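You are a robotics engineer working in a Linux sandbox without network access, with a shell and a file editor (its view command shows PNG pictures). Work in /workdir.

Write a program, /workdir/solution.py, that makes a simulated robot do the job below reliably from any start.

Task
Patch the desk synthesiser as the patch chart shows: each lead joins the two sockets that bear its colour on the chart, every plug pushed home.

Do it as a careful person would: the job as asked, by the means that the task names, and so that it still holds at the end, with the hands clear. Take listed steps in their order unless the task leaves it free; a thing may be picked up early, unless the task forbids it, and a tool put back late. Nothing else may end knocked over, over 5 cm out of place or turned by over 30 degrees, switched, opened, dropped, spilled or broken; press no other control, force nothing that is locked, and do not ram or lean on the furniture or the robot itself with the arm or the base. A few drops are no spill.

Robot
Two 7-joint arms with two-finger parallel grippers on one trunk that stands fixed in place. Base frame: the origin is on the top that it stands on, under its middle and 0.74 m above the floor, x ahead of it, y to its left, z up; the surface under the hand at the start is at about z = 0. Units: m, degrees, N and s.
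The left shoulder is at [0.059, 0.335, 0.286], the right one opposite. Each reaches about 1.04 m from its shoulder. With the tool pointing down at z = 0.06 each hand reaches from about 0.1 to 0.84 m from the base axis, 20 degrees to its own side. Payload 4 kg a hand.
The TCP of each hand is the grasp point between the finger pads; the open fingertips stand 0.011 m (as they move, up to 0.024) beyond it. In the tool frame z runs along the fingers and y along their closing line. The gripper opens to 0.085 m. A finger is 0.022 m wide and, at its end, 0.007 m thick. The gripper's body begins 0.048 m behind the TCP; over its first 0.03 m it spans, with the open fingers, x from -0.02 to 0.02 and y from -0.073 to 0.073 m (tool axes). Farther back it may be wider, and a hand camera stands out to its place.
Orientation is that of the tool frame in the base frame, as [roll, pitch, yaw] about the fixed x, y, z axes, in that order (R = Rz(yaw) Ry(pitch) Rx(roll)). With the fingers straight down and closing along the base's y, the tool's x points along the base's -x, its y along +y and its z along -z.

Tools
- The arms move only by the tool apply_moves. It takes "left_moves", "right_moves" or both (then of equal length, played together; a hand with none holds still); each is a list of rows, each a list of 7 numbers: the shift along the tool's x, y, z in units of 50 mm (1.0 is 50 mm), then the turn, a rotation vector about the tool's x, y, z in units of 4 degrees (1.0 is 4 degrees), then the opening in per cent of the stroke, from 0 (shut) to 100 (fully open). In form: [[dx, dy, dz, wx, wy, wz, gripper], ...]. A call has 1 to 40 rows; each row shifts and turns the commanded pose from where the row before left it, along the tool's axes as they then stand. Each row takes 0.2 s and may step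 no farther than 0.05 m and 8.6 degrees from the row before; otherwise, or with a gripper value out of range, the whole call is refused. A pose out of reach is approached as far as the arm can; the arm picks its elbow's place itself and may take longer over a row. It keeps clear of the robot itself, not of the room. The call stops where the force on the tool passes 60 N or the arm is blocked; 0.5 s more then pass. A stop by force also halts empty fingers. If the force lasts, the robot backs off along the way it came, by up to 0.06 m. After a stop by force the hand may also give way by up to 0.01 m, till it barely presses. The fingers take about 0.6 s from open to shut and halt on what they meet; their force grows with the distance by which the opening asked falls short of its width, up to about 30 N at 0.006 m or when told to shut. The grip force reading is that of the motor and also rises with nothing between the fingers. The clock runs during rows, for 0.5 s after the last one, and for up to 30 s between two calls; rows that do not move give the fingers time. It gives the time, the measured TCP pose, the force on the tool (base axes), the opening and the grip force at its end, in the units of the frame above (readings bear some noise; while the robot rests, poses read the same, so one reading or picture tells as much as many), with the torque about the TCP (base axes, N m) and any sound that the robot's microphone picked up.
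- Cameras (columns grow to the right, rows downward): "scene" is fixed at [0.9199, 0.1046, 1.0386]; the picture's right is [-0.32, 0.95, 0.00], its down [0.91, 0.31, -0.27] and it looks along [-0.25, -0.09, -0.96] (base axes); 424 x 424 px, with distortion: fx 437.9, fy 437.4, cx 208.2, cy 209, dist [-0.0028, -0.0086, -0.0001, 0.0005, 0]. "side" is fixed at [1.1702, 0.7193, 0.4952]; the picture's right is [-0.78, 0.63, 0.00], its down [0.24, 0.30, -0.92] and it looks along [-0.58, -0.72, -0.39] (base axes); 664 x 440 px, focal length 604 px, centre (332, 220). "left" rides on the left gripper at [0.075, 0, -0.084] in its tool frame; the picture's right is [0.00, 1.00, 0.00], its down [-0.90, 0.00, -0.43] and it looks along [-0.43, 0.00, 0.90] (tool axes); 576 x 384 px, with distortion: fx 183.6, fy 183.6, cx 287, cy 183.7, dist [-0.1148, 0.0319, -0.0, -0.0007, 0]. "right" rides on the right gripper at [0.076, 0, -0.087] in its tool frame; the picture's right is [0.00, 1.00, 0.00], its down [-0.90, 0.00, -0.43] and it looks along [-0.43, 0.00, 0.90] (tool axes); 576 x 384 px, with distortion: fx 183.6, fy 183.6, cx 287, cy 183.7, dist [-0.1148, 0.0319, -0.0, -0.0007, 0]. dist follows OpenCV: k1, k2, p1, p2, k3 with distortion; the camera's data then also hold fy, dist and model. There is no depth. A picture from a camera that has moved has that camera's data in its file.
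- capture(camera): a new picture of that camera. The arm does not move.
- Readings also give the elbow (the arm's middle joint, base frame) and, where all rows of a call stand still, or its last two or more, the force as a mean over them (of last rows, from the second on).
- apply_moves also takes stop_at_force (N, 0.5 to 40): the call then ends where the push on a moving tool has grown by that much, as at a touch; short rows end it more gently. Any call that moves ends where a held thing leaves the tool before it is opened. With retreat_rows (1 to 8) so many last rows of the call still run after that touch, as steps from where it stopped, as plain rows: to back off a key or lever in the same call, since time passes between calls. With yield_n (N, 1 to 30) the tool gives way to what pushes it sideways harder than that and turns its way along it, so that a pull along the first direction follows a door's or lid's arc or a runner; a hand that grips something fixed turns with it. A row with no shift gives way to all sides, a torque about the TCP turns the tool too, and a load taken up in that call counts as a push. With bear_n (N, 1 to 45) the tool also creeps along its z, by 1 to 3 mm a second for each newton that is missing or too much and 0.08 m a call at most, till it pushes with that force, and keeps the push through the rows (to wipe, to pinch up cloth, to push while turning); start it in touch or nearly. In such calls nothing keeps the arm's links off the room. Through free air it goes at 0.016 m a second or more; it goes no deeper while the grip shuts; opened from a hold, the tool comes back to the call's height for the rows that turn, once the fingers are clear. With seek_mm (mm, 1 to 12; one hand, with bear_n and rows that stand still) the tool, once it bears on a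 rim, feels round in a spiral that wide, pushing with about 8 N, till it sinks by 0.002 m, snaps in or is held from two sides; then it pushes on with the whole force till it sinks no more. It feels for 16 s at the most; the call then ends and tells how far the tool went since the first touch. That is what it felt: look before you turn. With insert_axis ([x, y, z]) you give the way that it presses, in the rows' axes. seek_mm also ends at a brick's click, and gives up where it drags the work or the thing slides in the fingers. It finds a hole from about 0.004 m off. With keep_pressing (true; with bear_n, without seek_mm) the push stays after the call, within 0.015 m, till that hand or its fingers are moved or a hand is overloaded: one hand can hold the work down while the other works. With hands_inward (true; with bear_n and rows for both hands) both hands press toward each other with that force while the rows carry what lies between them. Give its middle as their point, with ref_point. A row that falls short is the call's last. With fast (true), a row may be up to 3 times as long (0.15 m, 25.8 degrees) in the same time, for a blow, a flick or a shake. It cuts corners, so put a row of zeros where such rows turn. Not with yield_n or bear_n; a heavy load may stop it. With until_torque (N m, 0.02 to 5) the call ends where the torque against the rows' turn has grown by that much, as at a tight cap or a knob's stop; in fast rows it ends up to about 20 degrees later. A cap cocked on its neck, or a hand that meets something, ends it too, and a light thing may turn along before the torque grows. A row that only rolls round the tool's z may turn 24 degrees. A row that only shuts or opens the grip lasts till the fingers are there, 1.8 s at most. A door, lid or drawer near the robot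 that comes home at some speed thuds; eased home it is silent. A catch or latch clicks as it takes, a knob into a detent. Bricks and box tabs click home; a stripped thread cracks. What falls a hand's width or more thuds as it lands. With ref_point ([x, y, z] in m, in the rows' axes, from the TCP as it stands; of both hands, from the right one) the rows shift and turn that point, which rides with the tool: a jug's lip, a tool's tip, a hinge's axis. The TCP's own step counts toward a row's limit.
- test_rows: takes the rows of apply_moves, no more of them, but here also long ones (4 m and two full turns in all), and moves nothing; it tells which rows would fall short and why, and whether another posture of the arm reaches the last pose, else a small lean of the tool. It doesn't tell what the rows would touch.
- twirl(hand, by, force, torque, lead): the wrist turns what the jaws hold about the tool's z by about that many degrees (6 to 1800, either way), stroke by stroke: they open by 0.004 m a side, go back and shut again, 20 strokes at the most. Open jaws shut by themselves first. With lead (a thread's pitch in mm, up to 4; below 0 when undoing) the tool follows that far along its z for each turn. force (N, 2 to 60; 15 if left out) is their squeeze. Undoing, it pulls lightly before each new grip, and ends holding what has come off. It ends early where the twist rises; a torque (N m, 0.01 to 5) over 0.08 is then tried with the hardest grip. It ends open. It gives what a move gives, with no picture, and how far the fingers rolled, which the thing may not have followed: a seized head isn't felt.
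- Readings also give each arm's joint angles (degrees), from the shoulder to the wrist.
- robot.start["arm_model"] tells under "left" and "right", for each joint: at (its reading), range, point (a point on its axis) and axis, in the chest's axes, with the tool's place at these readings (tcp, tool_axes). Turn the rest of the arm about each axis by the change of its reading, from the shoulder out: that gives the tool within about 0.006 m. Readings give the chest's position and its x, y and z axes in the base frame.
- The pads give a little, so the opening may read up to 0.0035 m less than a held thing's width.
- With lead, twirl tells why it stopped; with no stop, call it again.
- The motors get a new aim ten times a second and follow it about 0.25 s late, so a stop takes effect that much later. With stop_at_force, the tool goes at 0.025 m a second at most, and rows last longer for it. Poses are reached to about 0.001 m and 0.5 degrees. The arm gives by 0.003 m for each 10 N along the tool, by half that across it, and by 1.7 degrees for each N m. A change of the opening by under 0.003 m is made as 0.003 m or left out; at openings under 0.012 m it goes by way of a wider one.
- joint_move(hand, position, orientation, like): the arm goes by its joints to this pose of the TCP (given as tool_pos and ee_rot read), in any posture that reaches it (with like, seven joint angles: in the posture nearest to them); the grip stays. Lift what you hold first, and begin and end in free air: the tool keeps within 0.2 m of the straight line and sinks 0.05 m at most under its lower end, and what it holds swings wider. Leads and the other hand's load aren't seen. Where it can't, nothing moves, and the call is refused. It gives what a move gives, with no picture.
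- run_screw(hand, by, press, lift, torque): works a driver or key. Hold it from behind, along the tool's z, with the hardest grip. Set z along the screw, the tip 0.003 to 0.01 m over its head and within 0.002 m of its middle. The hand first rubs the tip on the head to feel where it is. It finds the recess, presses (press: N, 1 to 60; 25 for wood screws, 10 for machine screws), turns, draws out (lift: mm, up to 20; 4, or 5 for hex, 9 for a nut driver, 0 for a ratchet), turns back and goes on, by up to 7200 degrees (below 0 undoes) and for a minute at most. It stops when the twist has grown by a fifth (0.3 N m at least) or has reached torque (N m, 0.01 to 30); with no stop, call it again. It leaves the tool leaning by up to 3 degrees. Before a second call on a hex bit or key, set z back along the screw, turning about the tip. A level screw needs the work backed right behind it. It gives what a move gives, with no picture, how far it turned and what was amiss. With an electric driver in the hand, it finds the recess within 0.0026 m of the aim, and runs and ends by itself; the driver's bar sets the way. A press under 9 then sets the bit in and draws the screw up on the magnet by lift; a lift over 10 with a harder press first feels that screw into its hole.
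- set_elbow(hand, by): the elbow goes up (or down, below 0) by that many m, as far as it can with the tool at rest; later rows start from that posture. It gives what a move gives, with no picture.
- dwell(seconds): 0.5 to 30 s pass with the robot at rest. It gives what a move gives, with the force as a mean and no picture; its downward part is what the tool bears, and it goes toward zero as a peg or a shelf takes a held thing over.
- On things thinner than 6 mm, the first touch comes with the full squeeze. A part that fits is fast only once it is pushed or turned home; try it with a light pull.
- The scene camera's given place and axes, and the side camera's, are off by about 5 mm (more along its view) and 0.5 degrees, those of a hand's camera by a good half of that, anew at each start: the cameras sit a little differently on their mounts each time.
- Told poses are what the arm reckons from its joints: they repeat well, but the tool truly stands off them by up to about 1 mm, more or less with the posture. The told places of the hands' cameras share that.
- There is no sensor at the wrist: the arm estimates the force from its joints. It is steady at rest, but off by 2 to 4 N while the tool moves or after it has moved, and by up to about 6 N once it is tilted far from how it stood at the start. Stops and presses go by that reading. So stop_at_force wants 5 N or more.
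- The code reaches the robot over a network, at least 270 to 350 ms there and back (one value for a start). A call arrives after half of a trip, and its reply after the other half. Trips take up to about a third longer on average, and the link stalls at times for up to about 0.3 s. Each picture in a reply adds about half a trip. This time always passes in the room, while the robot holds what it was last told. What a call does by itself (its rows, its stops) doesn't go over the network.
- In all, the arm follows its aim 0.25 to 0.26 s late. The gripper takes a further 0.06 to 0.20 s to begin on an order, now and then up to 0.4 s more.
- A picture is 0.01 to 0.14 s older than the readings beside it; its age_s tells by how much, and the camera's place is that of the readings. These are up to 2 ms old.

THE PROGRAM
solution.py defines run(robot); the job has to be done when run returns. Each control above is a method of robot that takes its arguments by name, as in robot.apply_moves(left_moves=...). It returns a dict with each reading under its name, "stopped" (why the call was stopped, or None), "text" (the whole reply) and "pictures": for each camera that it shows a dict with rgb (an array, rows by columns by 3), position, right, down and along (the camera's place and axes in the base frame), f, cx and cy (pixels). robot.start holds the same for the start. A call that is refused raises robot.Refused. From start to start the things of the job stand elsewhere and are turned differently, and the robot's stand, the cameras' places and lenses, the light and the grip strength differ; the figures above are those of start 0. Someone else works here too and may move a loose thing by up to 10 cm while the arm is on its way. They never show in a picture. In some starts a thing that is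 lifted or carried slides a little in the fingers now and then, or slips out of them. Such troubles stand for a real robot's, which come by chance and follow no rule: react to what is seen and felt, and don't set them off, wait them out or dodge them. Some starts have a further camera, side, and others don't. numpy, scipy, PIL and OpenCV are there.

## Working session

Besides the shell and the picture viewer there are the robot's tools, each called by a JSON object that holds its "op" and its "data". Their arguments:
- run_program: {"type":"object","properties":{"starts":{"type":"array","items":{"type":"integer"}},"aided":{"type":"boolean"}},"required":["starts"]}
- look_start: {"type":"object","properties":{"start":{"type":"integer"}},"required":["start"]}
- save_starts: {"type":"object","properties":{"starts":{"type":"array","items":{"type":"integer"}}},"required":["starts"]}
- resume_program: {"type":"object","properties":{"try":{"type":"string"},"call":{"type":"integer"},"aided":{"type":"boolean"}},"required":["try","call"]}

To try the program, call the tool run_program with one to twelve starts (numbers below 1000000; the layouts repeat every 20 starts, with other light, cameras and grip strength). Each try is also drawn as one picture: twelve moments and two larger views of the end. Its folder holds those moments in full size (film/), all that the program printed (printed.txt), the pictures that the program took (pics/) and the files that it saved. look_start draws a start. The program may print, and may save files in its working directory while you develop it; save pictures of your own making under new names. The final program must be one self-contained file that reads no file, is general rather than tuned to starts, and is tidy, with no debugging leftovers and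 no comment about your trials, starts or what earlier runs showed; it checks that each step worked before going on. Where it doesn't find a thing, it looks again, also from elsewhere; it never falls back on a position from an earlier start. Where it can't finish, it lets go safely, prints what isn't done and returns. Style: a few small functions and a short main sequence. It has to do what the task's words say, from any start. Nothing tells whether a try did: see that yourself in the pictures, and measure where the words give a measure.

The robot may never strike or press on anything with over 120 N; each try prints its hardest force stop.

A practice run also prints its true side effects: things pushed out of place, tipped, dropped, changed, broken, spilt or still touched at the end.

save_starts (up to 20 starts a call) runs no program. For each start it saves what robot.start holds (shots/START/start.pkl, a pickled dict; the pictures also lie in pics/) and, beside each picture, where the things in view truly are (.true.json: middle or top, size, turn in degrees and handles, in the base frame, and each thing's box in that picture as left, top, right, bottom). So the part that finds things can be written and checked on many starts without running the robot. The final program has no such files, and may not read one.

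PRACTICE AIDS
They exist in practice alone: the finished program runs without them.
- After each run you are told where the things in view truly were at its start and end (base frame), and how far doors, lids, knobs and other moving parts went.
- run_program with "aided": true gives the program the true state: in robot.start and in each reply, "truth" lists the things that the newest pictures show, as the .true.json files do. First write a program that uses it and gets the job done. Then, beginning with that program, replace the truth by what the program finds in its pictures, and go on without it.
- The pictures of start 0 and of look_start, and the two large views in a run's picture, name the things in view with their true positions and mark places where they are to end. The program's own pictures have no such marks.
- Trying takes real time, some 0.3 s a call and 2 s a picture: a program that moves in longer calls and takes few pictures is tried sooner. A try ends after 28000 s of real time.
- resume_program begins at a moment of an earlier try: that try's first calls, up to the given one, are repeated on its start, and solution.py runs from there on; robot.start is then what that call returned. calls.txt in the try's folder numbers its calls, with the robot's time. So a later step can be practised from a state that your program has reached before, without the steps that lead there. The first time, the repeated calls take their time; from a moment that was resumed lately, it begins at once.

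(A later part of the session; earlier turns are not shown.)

View /workdir/view/a.png

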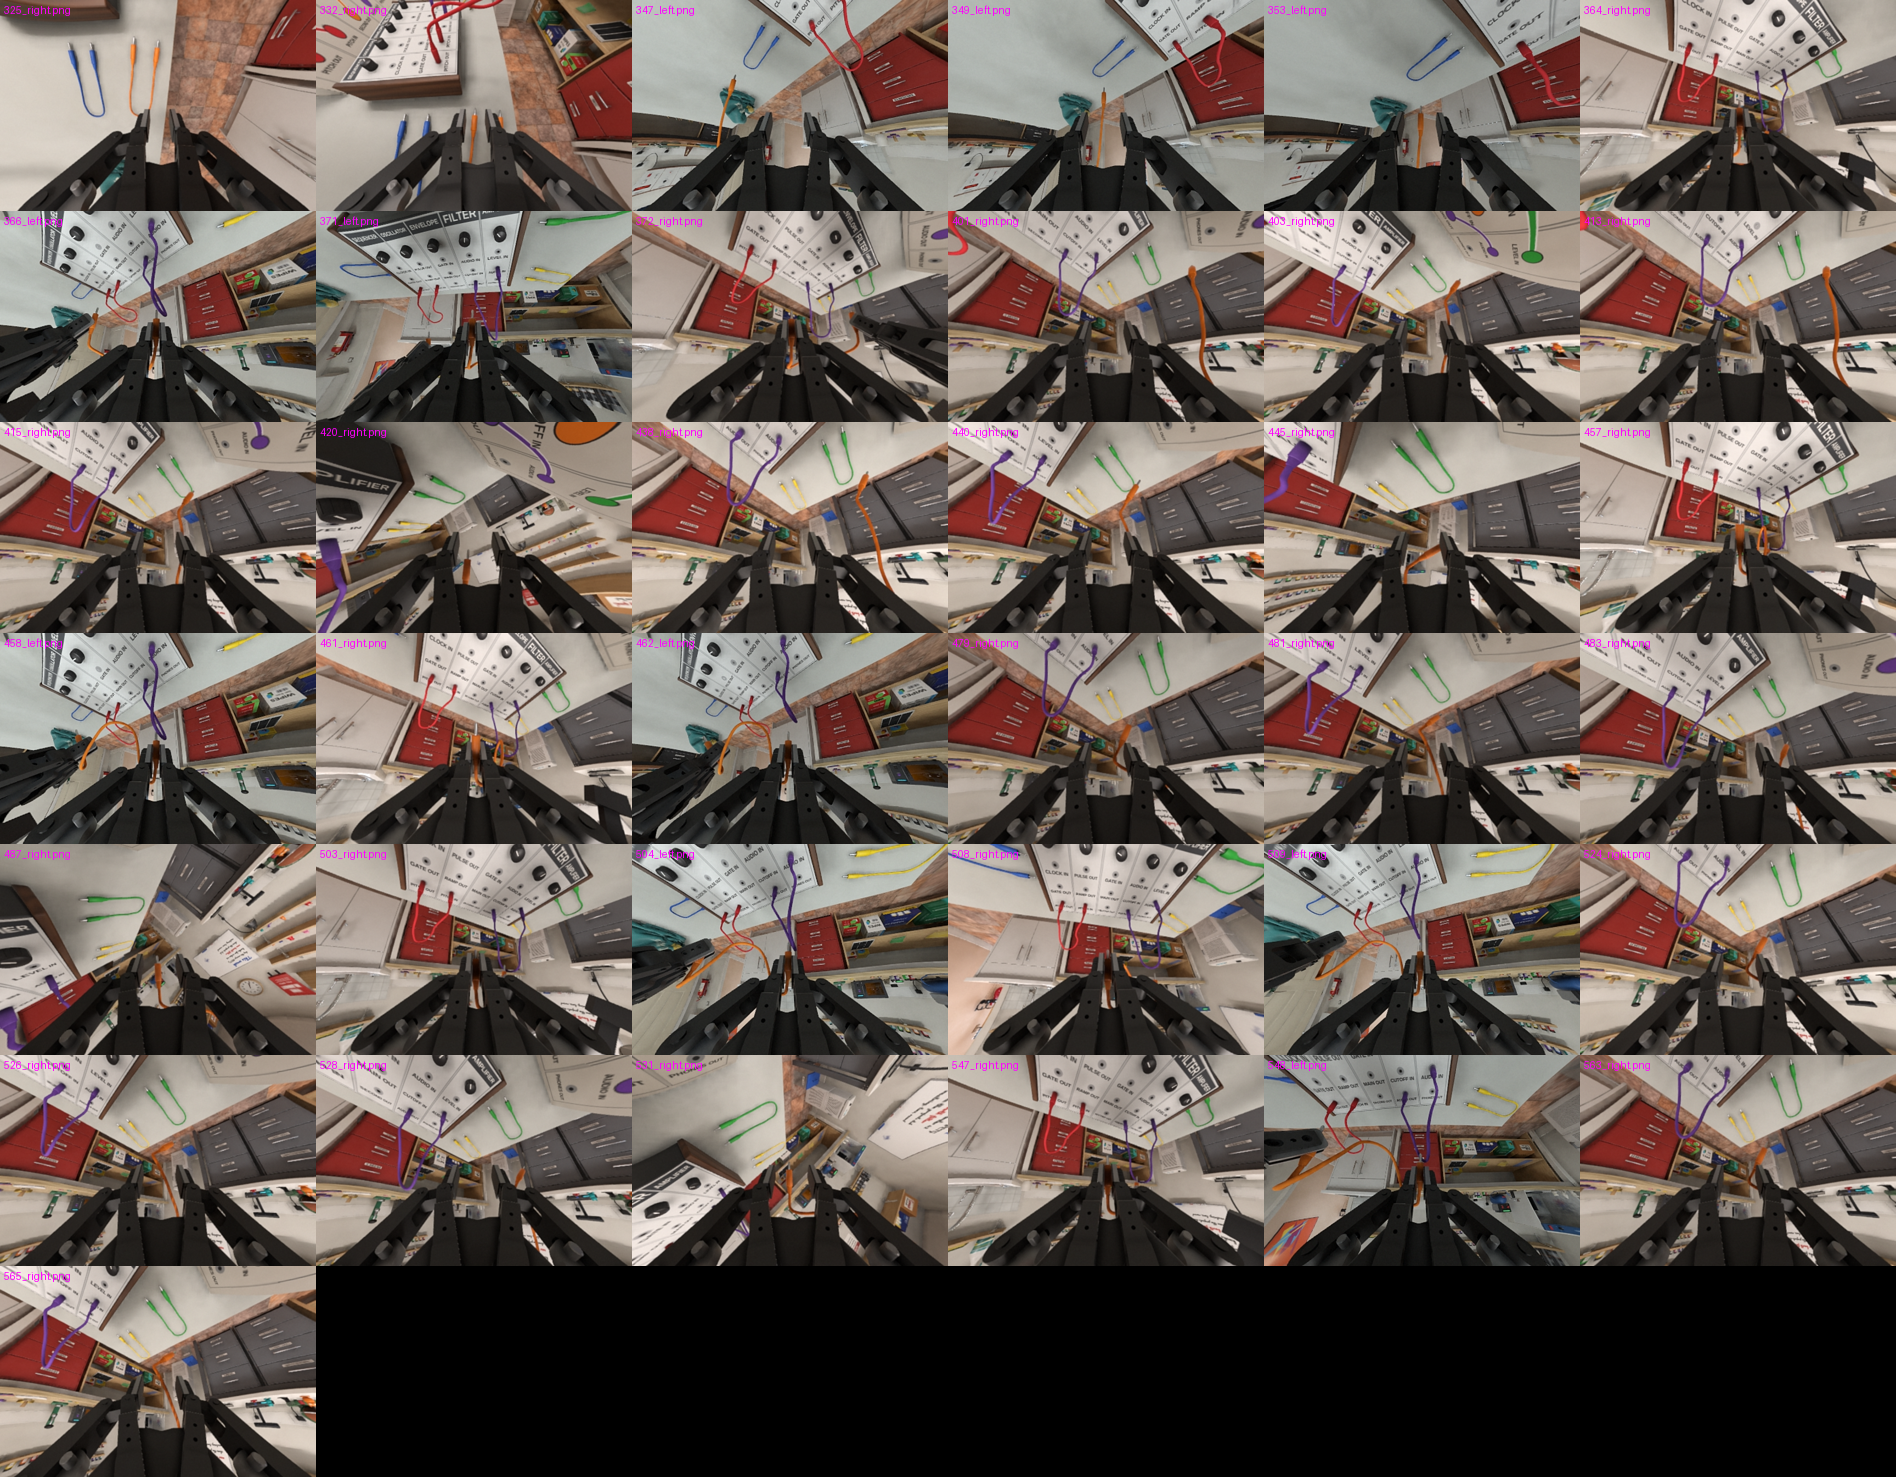

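{"op": "run_program", "data": {"starts": [401,403,404,405,412,417,418,419]}}

```text
start 401: the program ran to its end; ended at 1589 s after 784 calls; force stops 0; side effects: none; picture: runs/052_start401/film.png
truly, at the start (base frame, m): red patch lead middle [0.467, -0.232, 0.003]; red plug middle [0.479, -0.141, 0.005], turned 5.0 degrees; red plug middle [0.434, -0.148, 0.005], turned 6.0 degrees; yellow patch lead middle [0.679, 0.367, 0.002]; yellow plug middle [0.661, 0.278, 0.005], turned 163.0 degrees; yellow plug middle [0.621, 0.296, 0.005], turned 158.0 degrees; blue patch lead middle [0.516, -0.268, 0.004]; blue plug middle [0.563, -0.186, 0.005], turned 163.0 degrees; blue plug middle [0.521, -0.18, 0.005], turned 161.0 degrees; green patch lead middle [0.428, 0.355, 0.002]; green plug middle [0.466, 0.272, 0.005], turned -167.0 degrees; green plug middle [0.423, 0.264, 0.005], turned -73.0 degrees; orange patch lead middle [0.7, -0.226, 0.002]; orange plug middle [0.695, -0.135, 0.005], turned -159.0 degrees; orange plug middle [0.653, -0.148, 0.005], turned -161.0 degrees; purple patch lead middle [0.546, 0.353, 0.002]
truly, at the end (base frame, m): red patch lead middle [0.685, -0.012, 0.12]; red plug middle [0.64, 0.015, 0.063], turned -118.0 degrees; red plug middle [0.641, -0.04, 0.063], turned 36.0 degrees; yellow patch lead middle [0.597, 0.007, 0.089]; yellow plug middle [0.6, -0.041, 0.063], turned -64.0 degrees; yellow plug middle [0.556, 0.068, 0.063], turned -3.0 degrees; blue patch lead middle [0.588, 0.076, 0.144]; blue plug middle [0.555, 0.123, 0.063], turned 4.0 degrees; blue plug middle [0.598, 0.014, 0.063], turned -130.0 degrees; green patch lead middle [0.612, 0.145, 0.113]; green plug middle [0.597, 0.069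, 0.063], turned -43.0 degrees; green plug middle [0.553, 0.178, 0.063], turned -167.0 degrees; orange patch lead middle [0.66, 0.113, 0.112]; orange plug middle [0.596, 0.124, 0.063], turned -95.0 degrees; orange plug middle [0.638, 0.07, 0.063], turned 29.0 degrees; purple patch lead middle [0.653, 0.18, 0.108]
patch: the pin does not find its socket
All leads are patched.

start 403: the program ran to its end; ended at 1432 s after 711 calls; force stops 0; side effects: none; picture: runs/052_start403/film.png
truly, at the start (base frame, m): red patch lead middle [0.488, -0.327, 0.002]; red plug middle [0.491, -0.236, 0.005], turned -160.0 degrees; red plug middle [0.448, -0.245, 0.005], turned -167.0 degrees; yellow patch lead middle [0.637, 0.313, 0.002]; yellow plug middle [0.675, 0.23, 0.005], turned -161.0 degrees; yellow plug middle [0.632, 0.222, 0.005], turned -166.0 degrees; blue patch lead middle [0.588, -0.272, 0.002]; blue plug middle [0.578, -0.182, 0.005], turned 15.0 degrees; blue plug middle [0.537, -0.197, 0.005], turned -156.0 degrees; green patch lead middle [0.46, 0.298, 0.002]; green plug middle [0.461, 0.207, 0.005], turned 169.0 degrees; green plug middle [0.418, 0.216, 0.005], turned -97.0 degrees; orange patch lead middle [0.672, -0.316, 0.002]; orange plug middle [0.68, -0.225, 0.005], turned -168.0 degrees; orange plug middle [0.637, -0.232, 0.005], turned -170.0 degrees; purple patch lead middle [0.556, 0.35, 0.002]
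truly, at the end (base frame, m): red patch lead middle [0.665, -0.058, 0.146]; red plug middle [0.651, -0.096, 0.063], turned 37.0 degrees; yellow patch lead middle [0.623, -0.032, 0.129]; yellow plug middle [0.61, -0.096, 0.063], turned -46.0 degrees; yellow plug middle [0.568, 0.013, 0.063], turned 168.0 degrees; blue patch lead middle [0.6, 0.027, 0.141]; blue plug middle [0.61, -0.041, 0.063], turned 43.0 degrees; blue plug middle [0.568, 0.068, 0.063], turned 178.0 degrees; green patch lead middle [0.595, 0.065, 0.145]; green plug middle [0.567, 0.123, 0.063], turned 133.0 degrees; green plug middle [0.609, 0.014, 0.063], turned 31.0 degrees; orange patch lead middle [0.672, 0.056, 0.116]; orange plug middle [0.609, 0.069, 0.063], turned -101.0 degrees; orange plug middle [0.65, 0.014, 0.063], turned 17.0 degrees; purple patch lead middle [0.667, 0.122, 0.098]; purple plug middle [0.65, 0.069, 0.063], turned -31.0 degrees
patch: the plug slipped in the right hand
All leads are patched.

start 404: the program ran to its end; ended at 1931 s after 1004 calls; force stops 0; side effects: none; picture: runs/052_start404/film.png
truly, at the start (base frame, m): red patch lead middle [0.455, -0.296, 0.002]; red plug middle [0.484, -0.209, 0.005], turned -176.0 degrees; red plug middle [0.44, -0.206, 0.005], turned 176.0 degrees; yellow patch lead middle [0.634, 0.328, 0.002]; yellow plug middle [0.677, 0.247, 0.005], turned -158.0 degrees; yellow plug middle [0.634, 0.236, 0.005], turned -162.0 degrees; blue patch lead middle [0.525, -0.315, 0.002]; blue plug middle [0.577, -0.24, 0.005], turned -26.0 degrees; blue plug middle [0.536, -0.224, 0.005], turned 163.0 degrees; green patch lead middle [0.418, 0.295, 0.002]; green plug middle [0.459, 0.214, 0.005], turned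 -165.0 degrees; green plug middle [0.416, 0.204, 0.005], turned -71.0 degrees; orange patch lead middle [0.717, -0.281, 0.002]; orange plug middle [0.687, -0.195, 0.005], turned 17.0 degrees; orange plug middle [0.65, -0.219, 0.005], turned -146.0 degrees; purple patch lead middle [0.521, 0.331, 0.002]
truly, at the end (base frame, m): red patch lead middle [0.627, -0.036, 0.111]; red plug middle [0.626, -0.089, 0.063], turned -114.0 degrees; red plug middle [0.623, -0.034, 0.063], turned -155.0 degrees; yellow patch lead middle [0.567, -0.04, 0.146]; yellow plug middle [0.538, 0.016, 0.063], turned 165.0 degrees; yellow plug middle [0.586, -0.091, 0.063], turned 30.0 degrees; blue patch lead middle [0.564, 0.025, 0.144]; blue plug middle [0.582, -0.036, 0.063], turned 24.0 degrees; blue plug middle [0.535, 0.071, 0.063], turned -180.0 degrees; green patch lead middle [0.566, 0.072, 0.144]; green plug middle [0.531, 0.126, 0.063], turned 178.0 degrees; green plug middle [0.579, 0.019, 0.063], turned 37.0 degrees; orange patch lead middle [0.621, 0.052, 0.082]; orange plug middle [0.576, 0.074, 0.063], turned -111.0 degrees; orange plug middle [0.62, 0.021, 0.063], turned -121.0 degrees; purple patch lead middle [0.598, 0.096, 0.149]
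patch: the pin sticks at the socket's mouth
patch: the plug sits badly in the right hand
patch: the plug slipped in the right hand
patch: the plug slipped in the left hand
patch: the plug slipped in the left hand
patch: the pin does not find its socket
All leads are patched.

start 405: the program ran to its end; ended at 2008 s after 1014 calls; force stops 0; side effects: none; picture: runs/052_start405/film.png
truly, at the start (base frame, m): red patch lead middle [0.465, -0.176, 0.002]; red plug middle [0.48, -0.086, 0.005], turned -167.0 degrees; red plug middle [0.436, -0.089, 0.005], turned -174.0 degrees; yellow patch lead middle [0.62, 0.422, 0.002]; yellow plug middle [0.644, 0.334, 0.005], turned -171.0 degrees; yellow plug middle [0.6, 0.333, 0.005], turned -175.0 degrees; blue patch lead middle [0.587, -0.216, 0.002]; blue plug middle [0.58, -0.125, 0.005], turned 13.0 degrees; blue plug middle [0.538, -0.139, 0.005], turned -158.0 degrees; green patch lead middle [0.368, 0.365, 0.002]; green plug middle [0.373, 0.274, 0.005], turned 172.0 degrees; green plug middle [0.33, 0.282, 0.005], turned -94.0 degrees; orange patch lead middle [0.669, -0.215, 0.002]; orange plug middle [0.676, -0.124, 0.005], turned -167.0 degrees; orange plug middle [0.633, -0.131, 0.005], turned -169.0 degrees; purple patch lead middle [0.552, 0.418, 0.002]
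truly, at the end (base frame, m): red patch lead middle [0.645, 0.043, 0.147]; red plug middle [0.635, 0.006, 0.063], turned 43.0 degrees; red plug middle [0.632, 0.061, 0.063], turned 134.0 degrees; yellow patch lead middle [0.569, 0.048, 0.096]; yellow plug middle [0.594, 0.004, 0.063], turned 140.0 degrees; yellow plug middle [0.547, 0.111, 0.063], turned -14.0 degrees; blue patch lead middle [0.607, 0.124, 0.119]; blue plug middle [0.544, 0.166, 0.063], turned -84.0 degrees; blue plug middle [0.591, 0.059, 0.063], turned 35.0 degrees; green patch lead middle [0.598, 0.188, 0.122]; green plug middle [0.588, 0.114, 0.063], turned -34.0 degrees; green plug middle [0.541, 0.221, 0.063], turned -162.0 degrees; orange patch lead middle [0.647, 0.156, 0.123]; orange plug middle [0.585, 0.168, 0.063], turned -81.0 degrees; orange plug middle [0.629, 0.116, 0.063], turned 37.0 degrees; purple patch lead middle [0.603, 0.19, 0.149]
patch: the plug slipped in the left hand
patch: the plug slipped in the left hand
patch: the plug sits badly in the right hand
patch: a hand did not get where it was sent
patch: the plug slipped in the left hand
patch: the plug slipped in the right hand
patch: no way for the hands is clear
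patch: the plug slipped in the left hand
patch: the plug slipped in the left hand
All leads are patched.

start 412: the program ran to its end; ended at 1708 s after 862 calls; force stops 0; side effects: none; picture: runs/052_start412/film.png
truly, at the start (base frame, m): red patch lead middle [0.435, -0.296, 0.002]; red plug middle [0.44, -0.205, 0.005], turned -161.0 degrees; red plug middle [0.397, -0.213, 0.005], turned -168.0 degrees; yellow patch lead middle [0.626, 0.305, 0.004]; yellow plug middle [0.647, 0.212, 0.005], turned 3.0 degrees; yellow plug middle [0.611, 0.222, 0.005], turned 7.0 degrees; blue patch lead middle [0.522, -0.275, 0.002]; blue plug middle [0.562, -0.193, 0.005], turned -17.0 degrees; blue plug middle [0.519, -0.184, 0.005], turned 172.0 degrees; green patch lead middle [0.473, 0.305, 0.002]; green plug middle [0.486, 0.215, 0.005], turned 177.0 degrees; green plug middle [0.443, 0.219, 0.005], turned -89.0 degrees; orange patch lead middle [0.641, -0.289, 0.002]; orange plug middle [0.7, -0.219, 0.005], turned 158.0 degrees; orange plug middle [0.66, -0.2, 0.005], turned 156.0 degrees; purple patch lead middle [0.577, 0.305, 0.004]
truly, at the end (base frame, m): red patch lead middle [0.637, -0.081, 0.119]; red plug middle [0.593, -0.047, 0.063], turned -128.0 degrees; red plug middle [0.592, -0.102, 0.063], turned 23.0 degrees; yellow patch lead middle [0.564, -0.032, 0.126]; yellow plug middle [0.512, 0.01, 0.063], turned -82.0 degrees; yellow plug middle [0.551, -0.101, 0.063], turned 36.0 degrees; blue patch lead middle [0.57, 0.016, 0.126]; blue plug middle [0.513, 0.065, 0.063], turned -90.0 degrees; blue plug middle [0.552, -0.046, 0.063], turned 27.0 degrees; green patch lead middle [0.567, 0.078, 0.126]; green plug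 middle [0.514, 0.12, 0.063], turned -63.0 degrees; green plug middle [0.553, 0.009, 0.063], turned 20.0 degrees; orange patch lead middle [0.599, 0.057, 0.136]; orange plug middle [0.594, 0.008, 0.063], turned 35.0 degrees; orange plug middle [0.555, 0.064, 0.063], turned 179.0 degrees; purple patch lead middle [0.604, 0.11, 0.132]
patch: the plug sits badly in the left hand
patch: the plug slipped in the left hand
patch: the plug slipped in the right hand
patch: the plug slipped in the left hand
All leads are patched.

start 417: the program ran to its end; ended at 1563 s after 790 calls; force stops 0; side effects: none; picture: runs/052_start417/film.png
truly, at the start (base frame, m): red patch lead middle [0.499, -0.232, 0.002]; red plug middle [0.485, -0.14, 0.005], turned -155.0 degrees; red plug middle [0.446, -0.16, 0.005], turned -156.0 degrees; yellow patch lead middle [0.682, 0.353, 0.002]; yellow plug middle [0.681, 0.262, 0.005], turned 174.0 degrees; yellow plug middle [0.638, 0.273, 0.005], turned 169.0 degrees; blue patch lead middle [0.582, -0.257, 0.005]; blue plug middle [0.595, -0.174, 0.006], turned -166.0 degrees; blue plug middle [0.568, -0.169, 0.005], turned -169.0 degrees; green patch lead middle [0.325, 0.346, 0.002]; green plug middle [0.395, 0.287, 0.005], turned -142.0 degrees; green plug middle [0.359, 0.261, 0.005], turned -48.0 degrees; orange patch lead middle [0.629, -0.264, 0.002]; orange plug middle [0.677, -0.186, 0.005], turned -21.0 degrees; orange plug middle [0.635, -0.173, 0.005], turned 164.0 degrees; purple patch lead middle [0.508, 0.357, 0.002]
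truly, at the end (base frame, m): red patch lead middle [0.601, -0.015, 0.147]; red plug middle [0.586, -0.051, 0.063], turned 25.0 degrees; red plug middle [0.592, 0.004, 0.063], turned 155.0 degrees; yellow patch lead middle [0.566, 0.019, 0.13]; yellow plug middle [0.546, -0.047, 0.063], turned -74.0 degrees; yellow plug middle [0.515, 0.066, 0.063], turned 172.0 degrees; blue patch lead middle [0.561, 0.074, 0.136]; blue plug middle [0.52, 0.121, 0.063], turned 25.0 degrees; blue plug middle [0.551, 0.007, 0.063], turned -137.0 degrees; green patch lead middle [0.556, 0.127, 0.142]; green plug middle [0.525, 0.175, 0.063], turned 34.0 degrees; green plug middle [0.556, 0.062, 0.063], turned 13.0 degrees; orange patch lead middle [0.587, 0.1, 0.146]; orange plug middle [0.597, 0.058, 0.063], turned 11.0 degrees; orange plug middle [0.561, 0.117, 0.063], turned -158.0 degrees; purple patch lead middle [0.591, 0.138, 0.149]
patch: the plug slipped in the left hand
All leads are patched.

start 418: the program ran to its end; ended at 1424 s after 742 calls; force stops 0; side effects: none; picture: runs/052_start418/film.png
truly, at the start (base frame, m): red patch lead middle [0.419, -0.326, 0.002]; red plug middle [0.445, -0.239, 0.005], turned -174.0 degrees; red plug middle [0.401, -0.237, 0.005], turned 179.0 degrees; yellow patch lead middle [0.598, 0.323, 0.002]; yellow plug middle [0.647, 0.246, 0.005], turned -154.0 degrees; yellow plug middle [0.605, 0.232, 0.005], turned -158.0 degrees; blue patch lead middle [0.519, -0.27, 0.002]; blue plug middle [0.521, -0.179, 0.005], turned 7.0 degrees; blue plug middle [0.478, -0.189, 0.005], turned -164.0 degrees; green patch lead middle [0.356, 0.314, 0.002]; green plug middle [0.41, 0.241, 0.005], turned -156.0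 degrees; green plug middle [0.369, 0.224, 0.005], turned -62.0 degrees; orange patch lead middle [0.588, -0.287, 0.002]; orange plug middle [0.612, -0.199, 0.005], turned -178.0 degrees; orange plug middle [0.569, -0.198, 0.005], turned -180.0 degrees; purple patch lead middle [0.499, 0.31, 0.002]
truly, at the end (base frame, m): red patch lead middle [0.58, -0.059, 0.144]; red plug middle [0.559, -0.092, 0.063], turned 19.0 degrees; red plug middle [0.559, -0.037, 0.063], turned 126.0 degrees; yellow patch lead middle [0.529, -0.027, 0.135]; yellow plug middle [0.518, -0.092, 0.063], turned -92.0 degrees; yellow plug middle [0.477, 0.018, 0.063], turned 173.0 degrees; blue patch lead middle [0.517, 0.03, 0.139]; blue plug middle [0.518, -0.037, 0.063], turned 15.0 degrees; blue plug middle [0.477, 0.073, 0.063], turned -160.0 degrees; green patch lead middle [0.517, 0.084, 0.14]; green plug middle [0.477, 0.128, 0.063], turned 28.0 degrees; green plug middle [0.518, 0.018, 0.063], turned -14.0 degrees; orange patch lead middle [0.548, 0.06, 0.146]; orange plug middle [0.559, 0.018, 0.063], turned 44.0 degrees; orange plug middle [0.518, 0.073, 0.063], turned -178.0 degrees; purple patch lead middle [0.573, 0.133, 0.112]
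All leads are patched.

start 419: the program ran to its end; ended at 1564 s after 808 calls; force stops 0; side effects: none; picture: runs/052_start419/film.png
truly, at the start (base frame, m): red patch lead middle [0.387, -0.286, 0.002]; red plug middle [0.433, -0.208, 0.005], turned 172.0 degrees; red plug middle [0.391, -0.195, 0.005], turned 165.0 degrees; yellow patch lead middle [0.632, 0.232, 0.002]; yellow plug middle [0.651, 0.143, 0.005], turned -174.0 degrees; yellow plug middle [0.607, 0.144, 0.005], turned -178.0 degrees; blue patch lead middle [0.533, -0.286, 0.002]; blue plug middle [0.525, -0.195, 0.005], turned 14.0 degrees; blue plug middle [0.483, -0.21, 0.005], turned -157.0 degrees; green patch lead middle [0.434, 0.336, 0.002]; green plug middle [0.43, 0.245, 0.005], turned 166.0 degrees; green plug middle [0.388, 0.258, 0.005], turned -100.0 degrees; orange patch lead middle [0.654, -0.22, 0.002]; orange plug middle [0.641, -0.13, 0.005], turned -154.0 degrees; orange plug middle [0.6, -0.147, 0.005], turned -156.0 degrees; purple patch lead middle [0.587, 0.332, 0.002]
truly, at the end (base frame, m): red patch lead middle [0.567, -0.071, 0.099]; red plug middle [0.525, -0.044, 0.063], turned -89.0 degrees; red plug middle [0.525, -0.099, 0.063], turned 173.0 degrees; yellow patch lead middle [0.478, -0.041, 0.144]; yellow plug middle [0.443, 0.011, 0.063], turned -152.0 degrees; yellow plug middle [0.484, -0.099, 0.063], turned -29.0 degrees; blue patch lead middle [0.498, 0.011, 0.128]; blue plug middle [0.443, 0.065, 0.063], turned -140.0 degrees; blue plug middle [0.484, -0.044, 0.063], turned 1.0 degrees; green patch lead middle [0.486, 0.075, 0.138]; green plug middle [0.443, 0.121, 0.063], turned -158.0 degrees; green plug middle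 [0.484, 0.011, 0.063], turned 5.0 degrees; orange patch lead middle [0.545, 0.055, 0.122]; orange plug middle [0.484, 0.066, 0.063], turned -75.0 degrees; orange plug middle [0.525, 0.011, 0.063], turned 29.0 degrees; purple patch lead middle [0.543, 0.121, 0.114]
All leads are patched.
```

```bash
cd /workdir && cmp solution.py solution_v11_final.py && cmp solution.py runs/052_start419/solution.py && cmp solution.py runs/050_start400/solution.py && echo "same file" && grep -n "DEV\|open(\|pickle\|truth\|import " solution.py; python3 - <<'E'
import glob,os
from PIL import Image, ImageDraw
runs=sorted(glob.glob('runs/052_start*'))
out=Image.new('RGB',(480*4,400*2+360*2))
for i,r in enumerate(runs):
    f=sorted(glob.glob(r+'/film/*.png'))[-1]
    im=Image.open(f).convert('RGB').crop((80,0,560,400))
    ImageDraw.Draw(im).text((4,4),r,fill=(255,255,0))
    out.paste(im,((i%4)*480,(i//4)*400))
    ps=sorted(glob.glob(r+'/pics/*.png'),key=lambda p:int(os.path.basename(p).split('_')[0]))
    p=[q for q in ps[-4:] if 'left' in q][-1]
    c=Image.open(p).convert('RGB').crop((150,50,350,200)).resize((480,360),Image.BICUBIC)
    ImageDraw.Draw(c).text((4,4),p,fill=(255,0,0))
    out.paste(c,((i%4)*480,800+(i//4)*360))
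out.save('view/ends4.png')
E
cat runs/05[012]_start*/printed.txt | sort | uniq -c; grep -l "slipped\|slid" runs/05[012]_start*/printed.txt | wc -l; grep -l "^patch" runs/05[012]_start*/printed.txt | wc -l
```

```text
same file
7:import contextlib
8:import copy
9:import itertools
11:import cv2
12:import numpy as np
13:from scipy.ndimage import gaussian_filter, maximum_filter
14:from scipy.optimize import least_squares, minimize
15:from scipy.spatial.distance import cdist
16:from scipy.spatial.transform import Rotation
     20 All leads are patched.
      1 patch: a hand did not get where it was sent
      6 patch: no way for the hands is clear
      3 patch: the pin does not find its socket
      1 patch: the pin sticks at the socket's mouth
      1 patch: the plug has slid in the right hand
      3 patch: the plug sits badly in the left hand
      5 patch: the plug sits badly in the right hand
     11 patch: the plug slipped in the left hand
      9 patch: the plug slipped in the right hand
9
11
```

View /workdir/view/ends4.png

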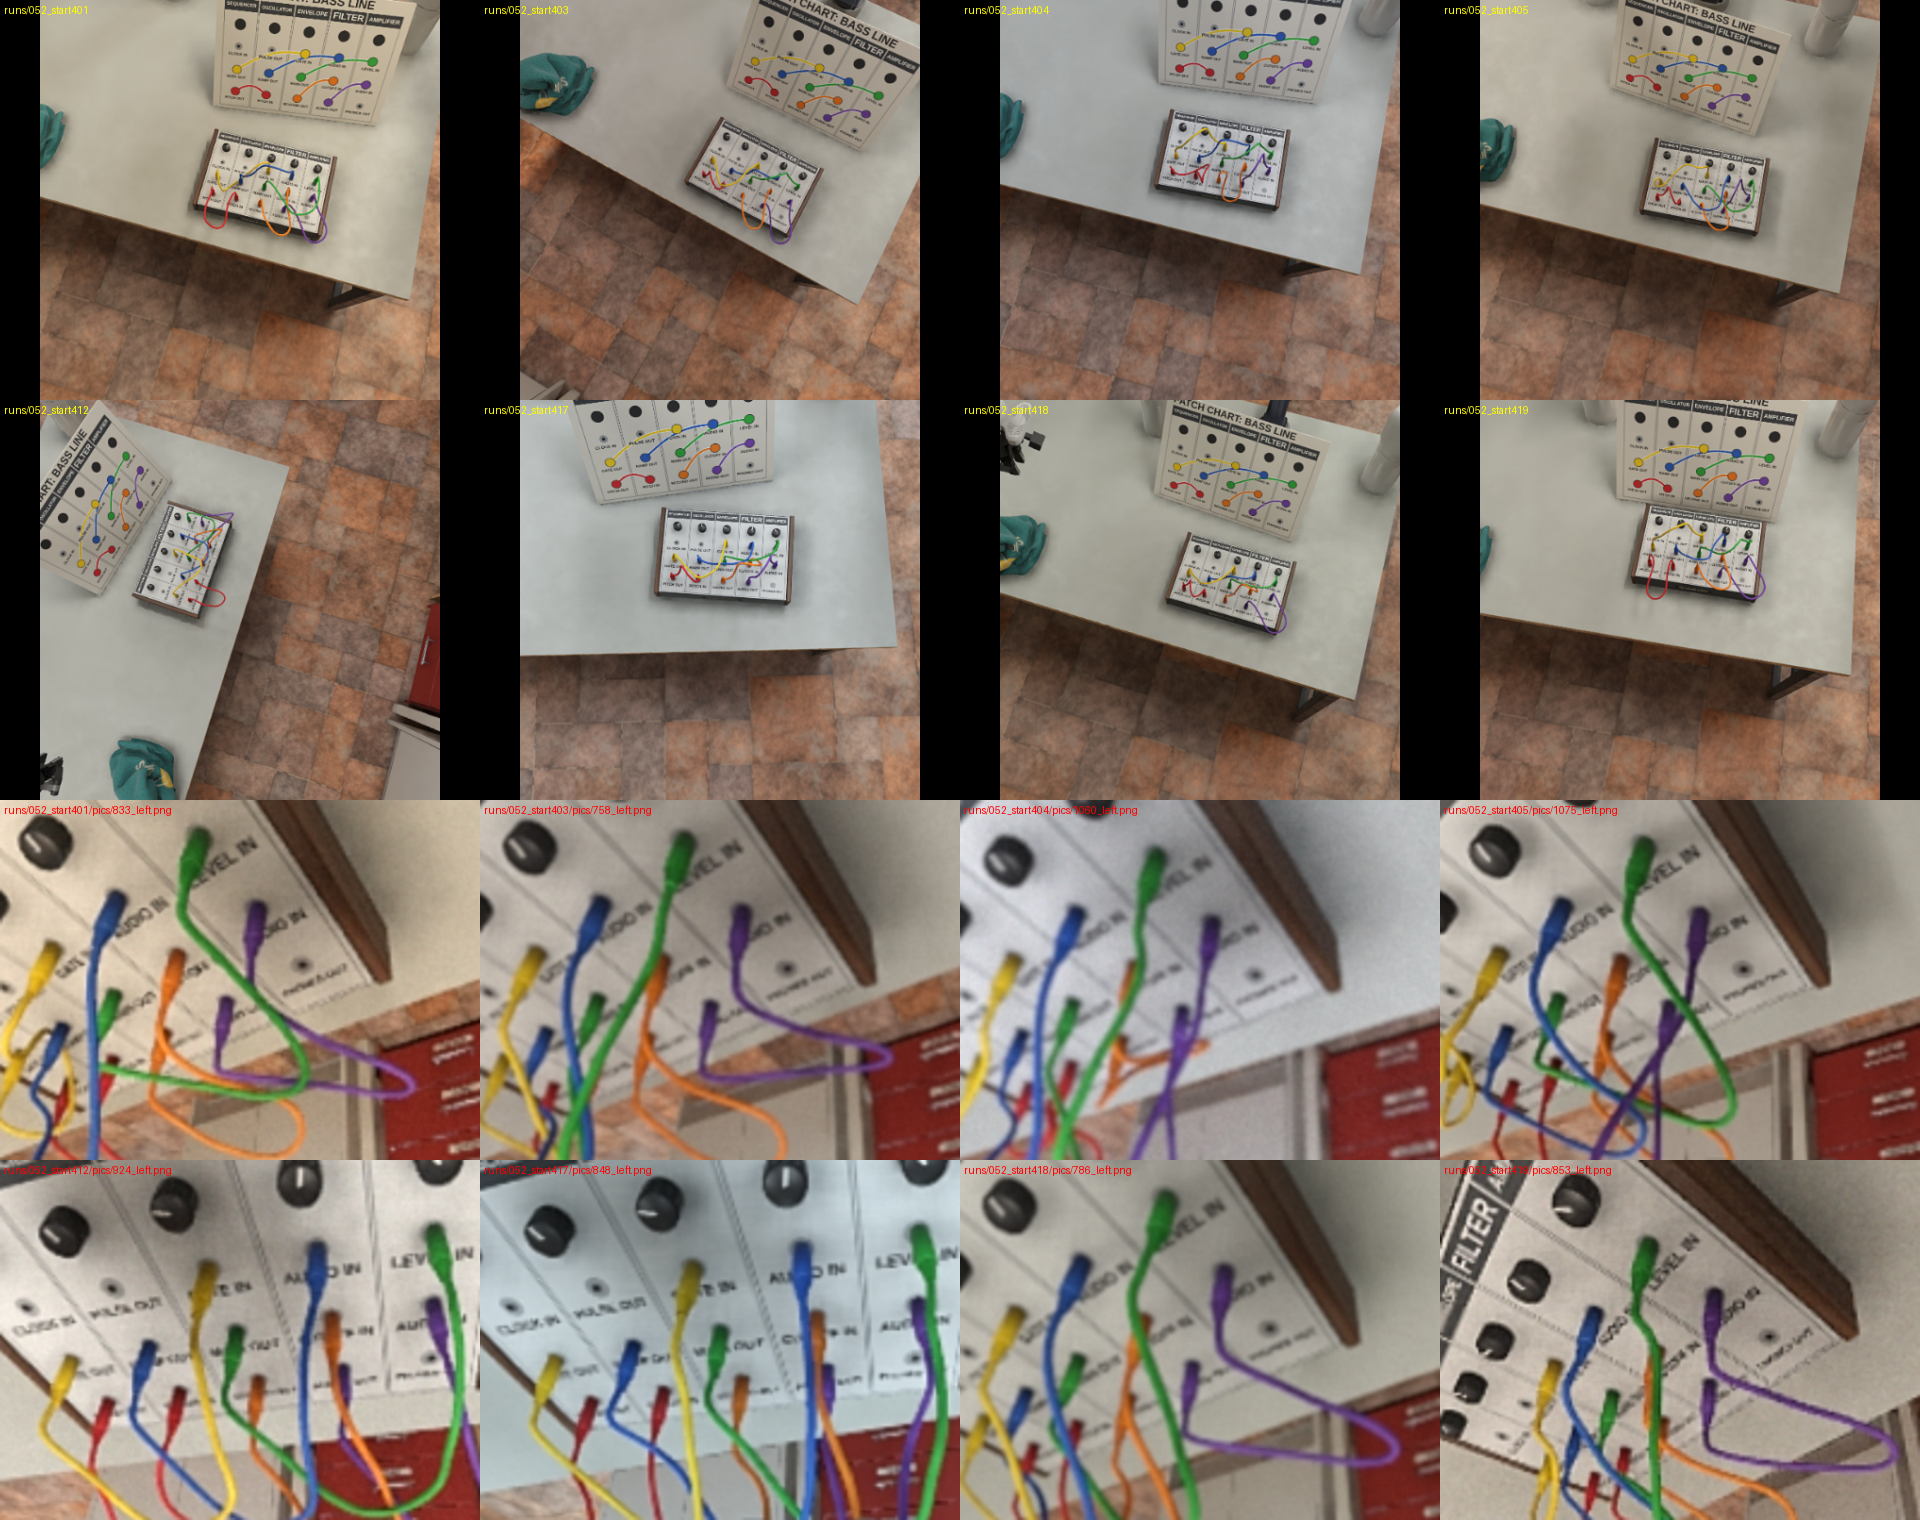

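```bash
cd /workdir && python3 - <<'E'
import glob,os
from PIL import Image
ps=sorted(glob.glob('runs/052_start403/pics/*.png'),key=lambda p:int(os.path.basename(p).split('_')[0]))
print(ps[-3:])
out=Image.new('RGB',(1600,600))
for i,p in enumerate(ps[-2:]):
    box=(130,70,290,190) if 'left' in p else (250,60,410,180)
    out.paste(Image.open(p).convert('RGB').crop(box).resize((800,600),Image.BICUBIC),(800*i,0))
out.save('view/a.png')
E
head -8 solution.py; tail -22 solution.py
```

```text
['runs/052_start403/pics/731_right.png', 'runs/052_start403/pics/758_left.png', 'runs/052_start403/pics/766_right.png']
"""Patch the desk synthesiser as its patch chart shows.

Each lead is lifted by one plug so that the other dangles. The hands take the
dangling plugs in turn, tip down, and then push them home one after the other.
Lengths are in metres. A plug's pose is (centre, unit vector toward its tip).
"""
import contextlib
import copy
    for _ in range(2):
        persist(rig, 7, patch, desk, colour)
        if colour not in unfinished(desk):
            return
        persist(rig, 3, set_aside, desk, colour)
        persist(rig, 3, withdraw, desk)


def run(robot):
    rig = Rig(robot)
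    desk = persist(rig, 3, survey)
    if desk is None:
        print("Not done: no lead is patched.")
        return
    for _ in range(2):
        for colour in unfinished(desk):
            see_to(rig, desk, colour)
        persist(rig, 2, review, desk)
        if not unfinished(desk):
            break
    persist(rig, 3, withdraw, desk)
    print(f"Not done: {', '.join(unfinished(desk))}." if unfinished(desk) else "All leads are patched.")
```

View /workdir/view/a.png

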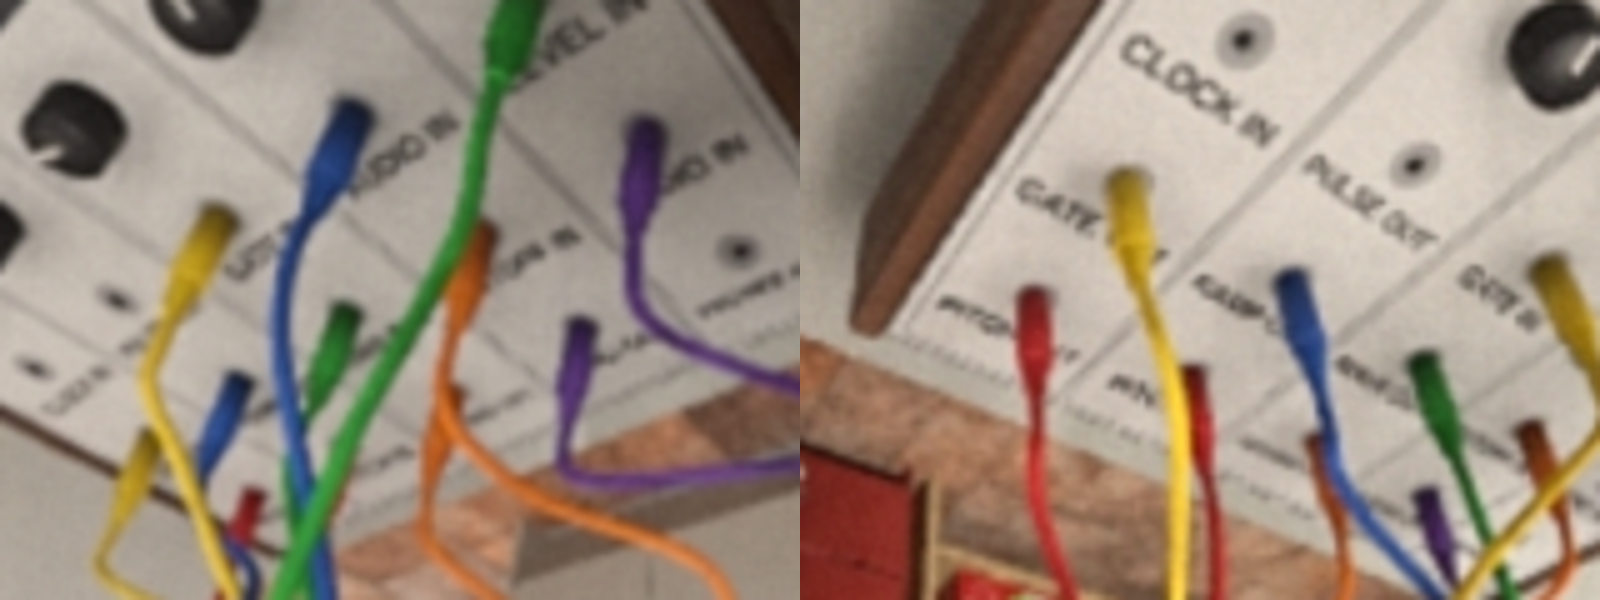

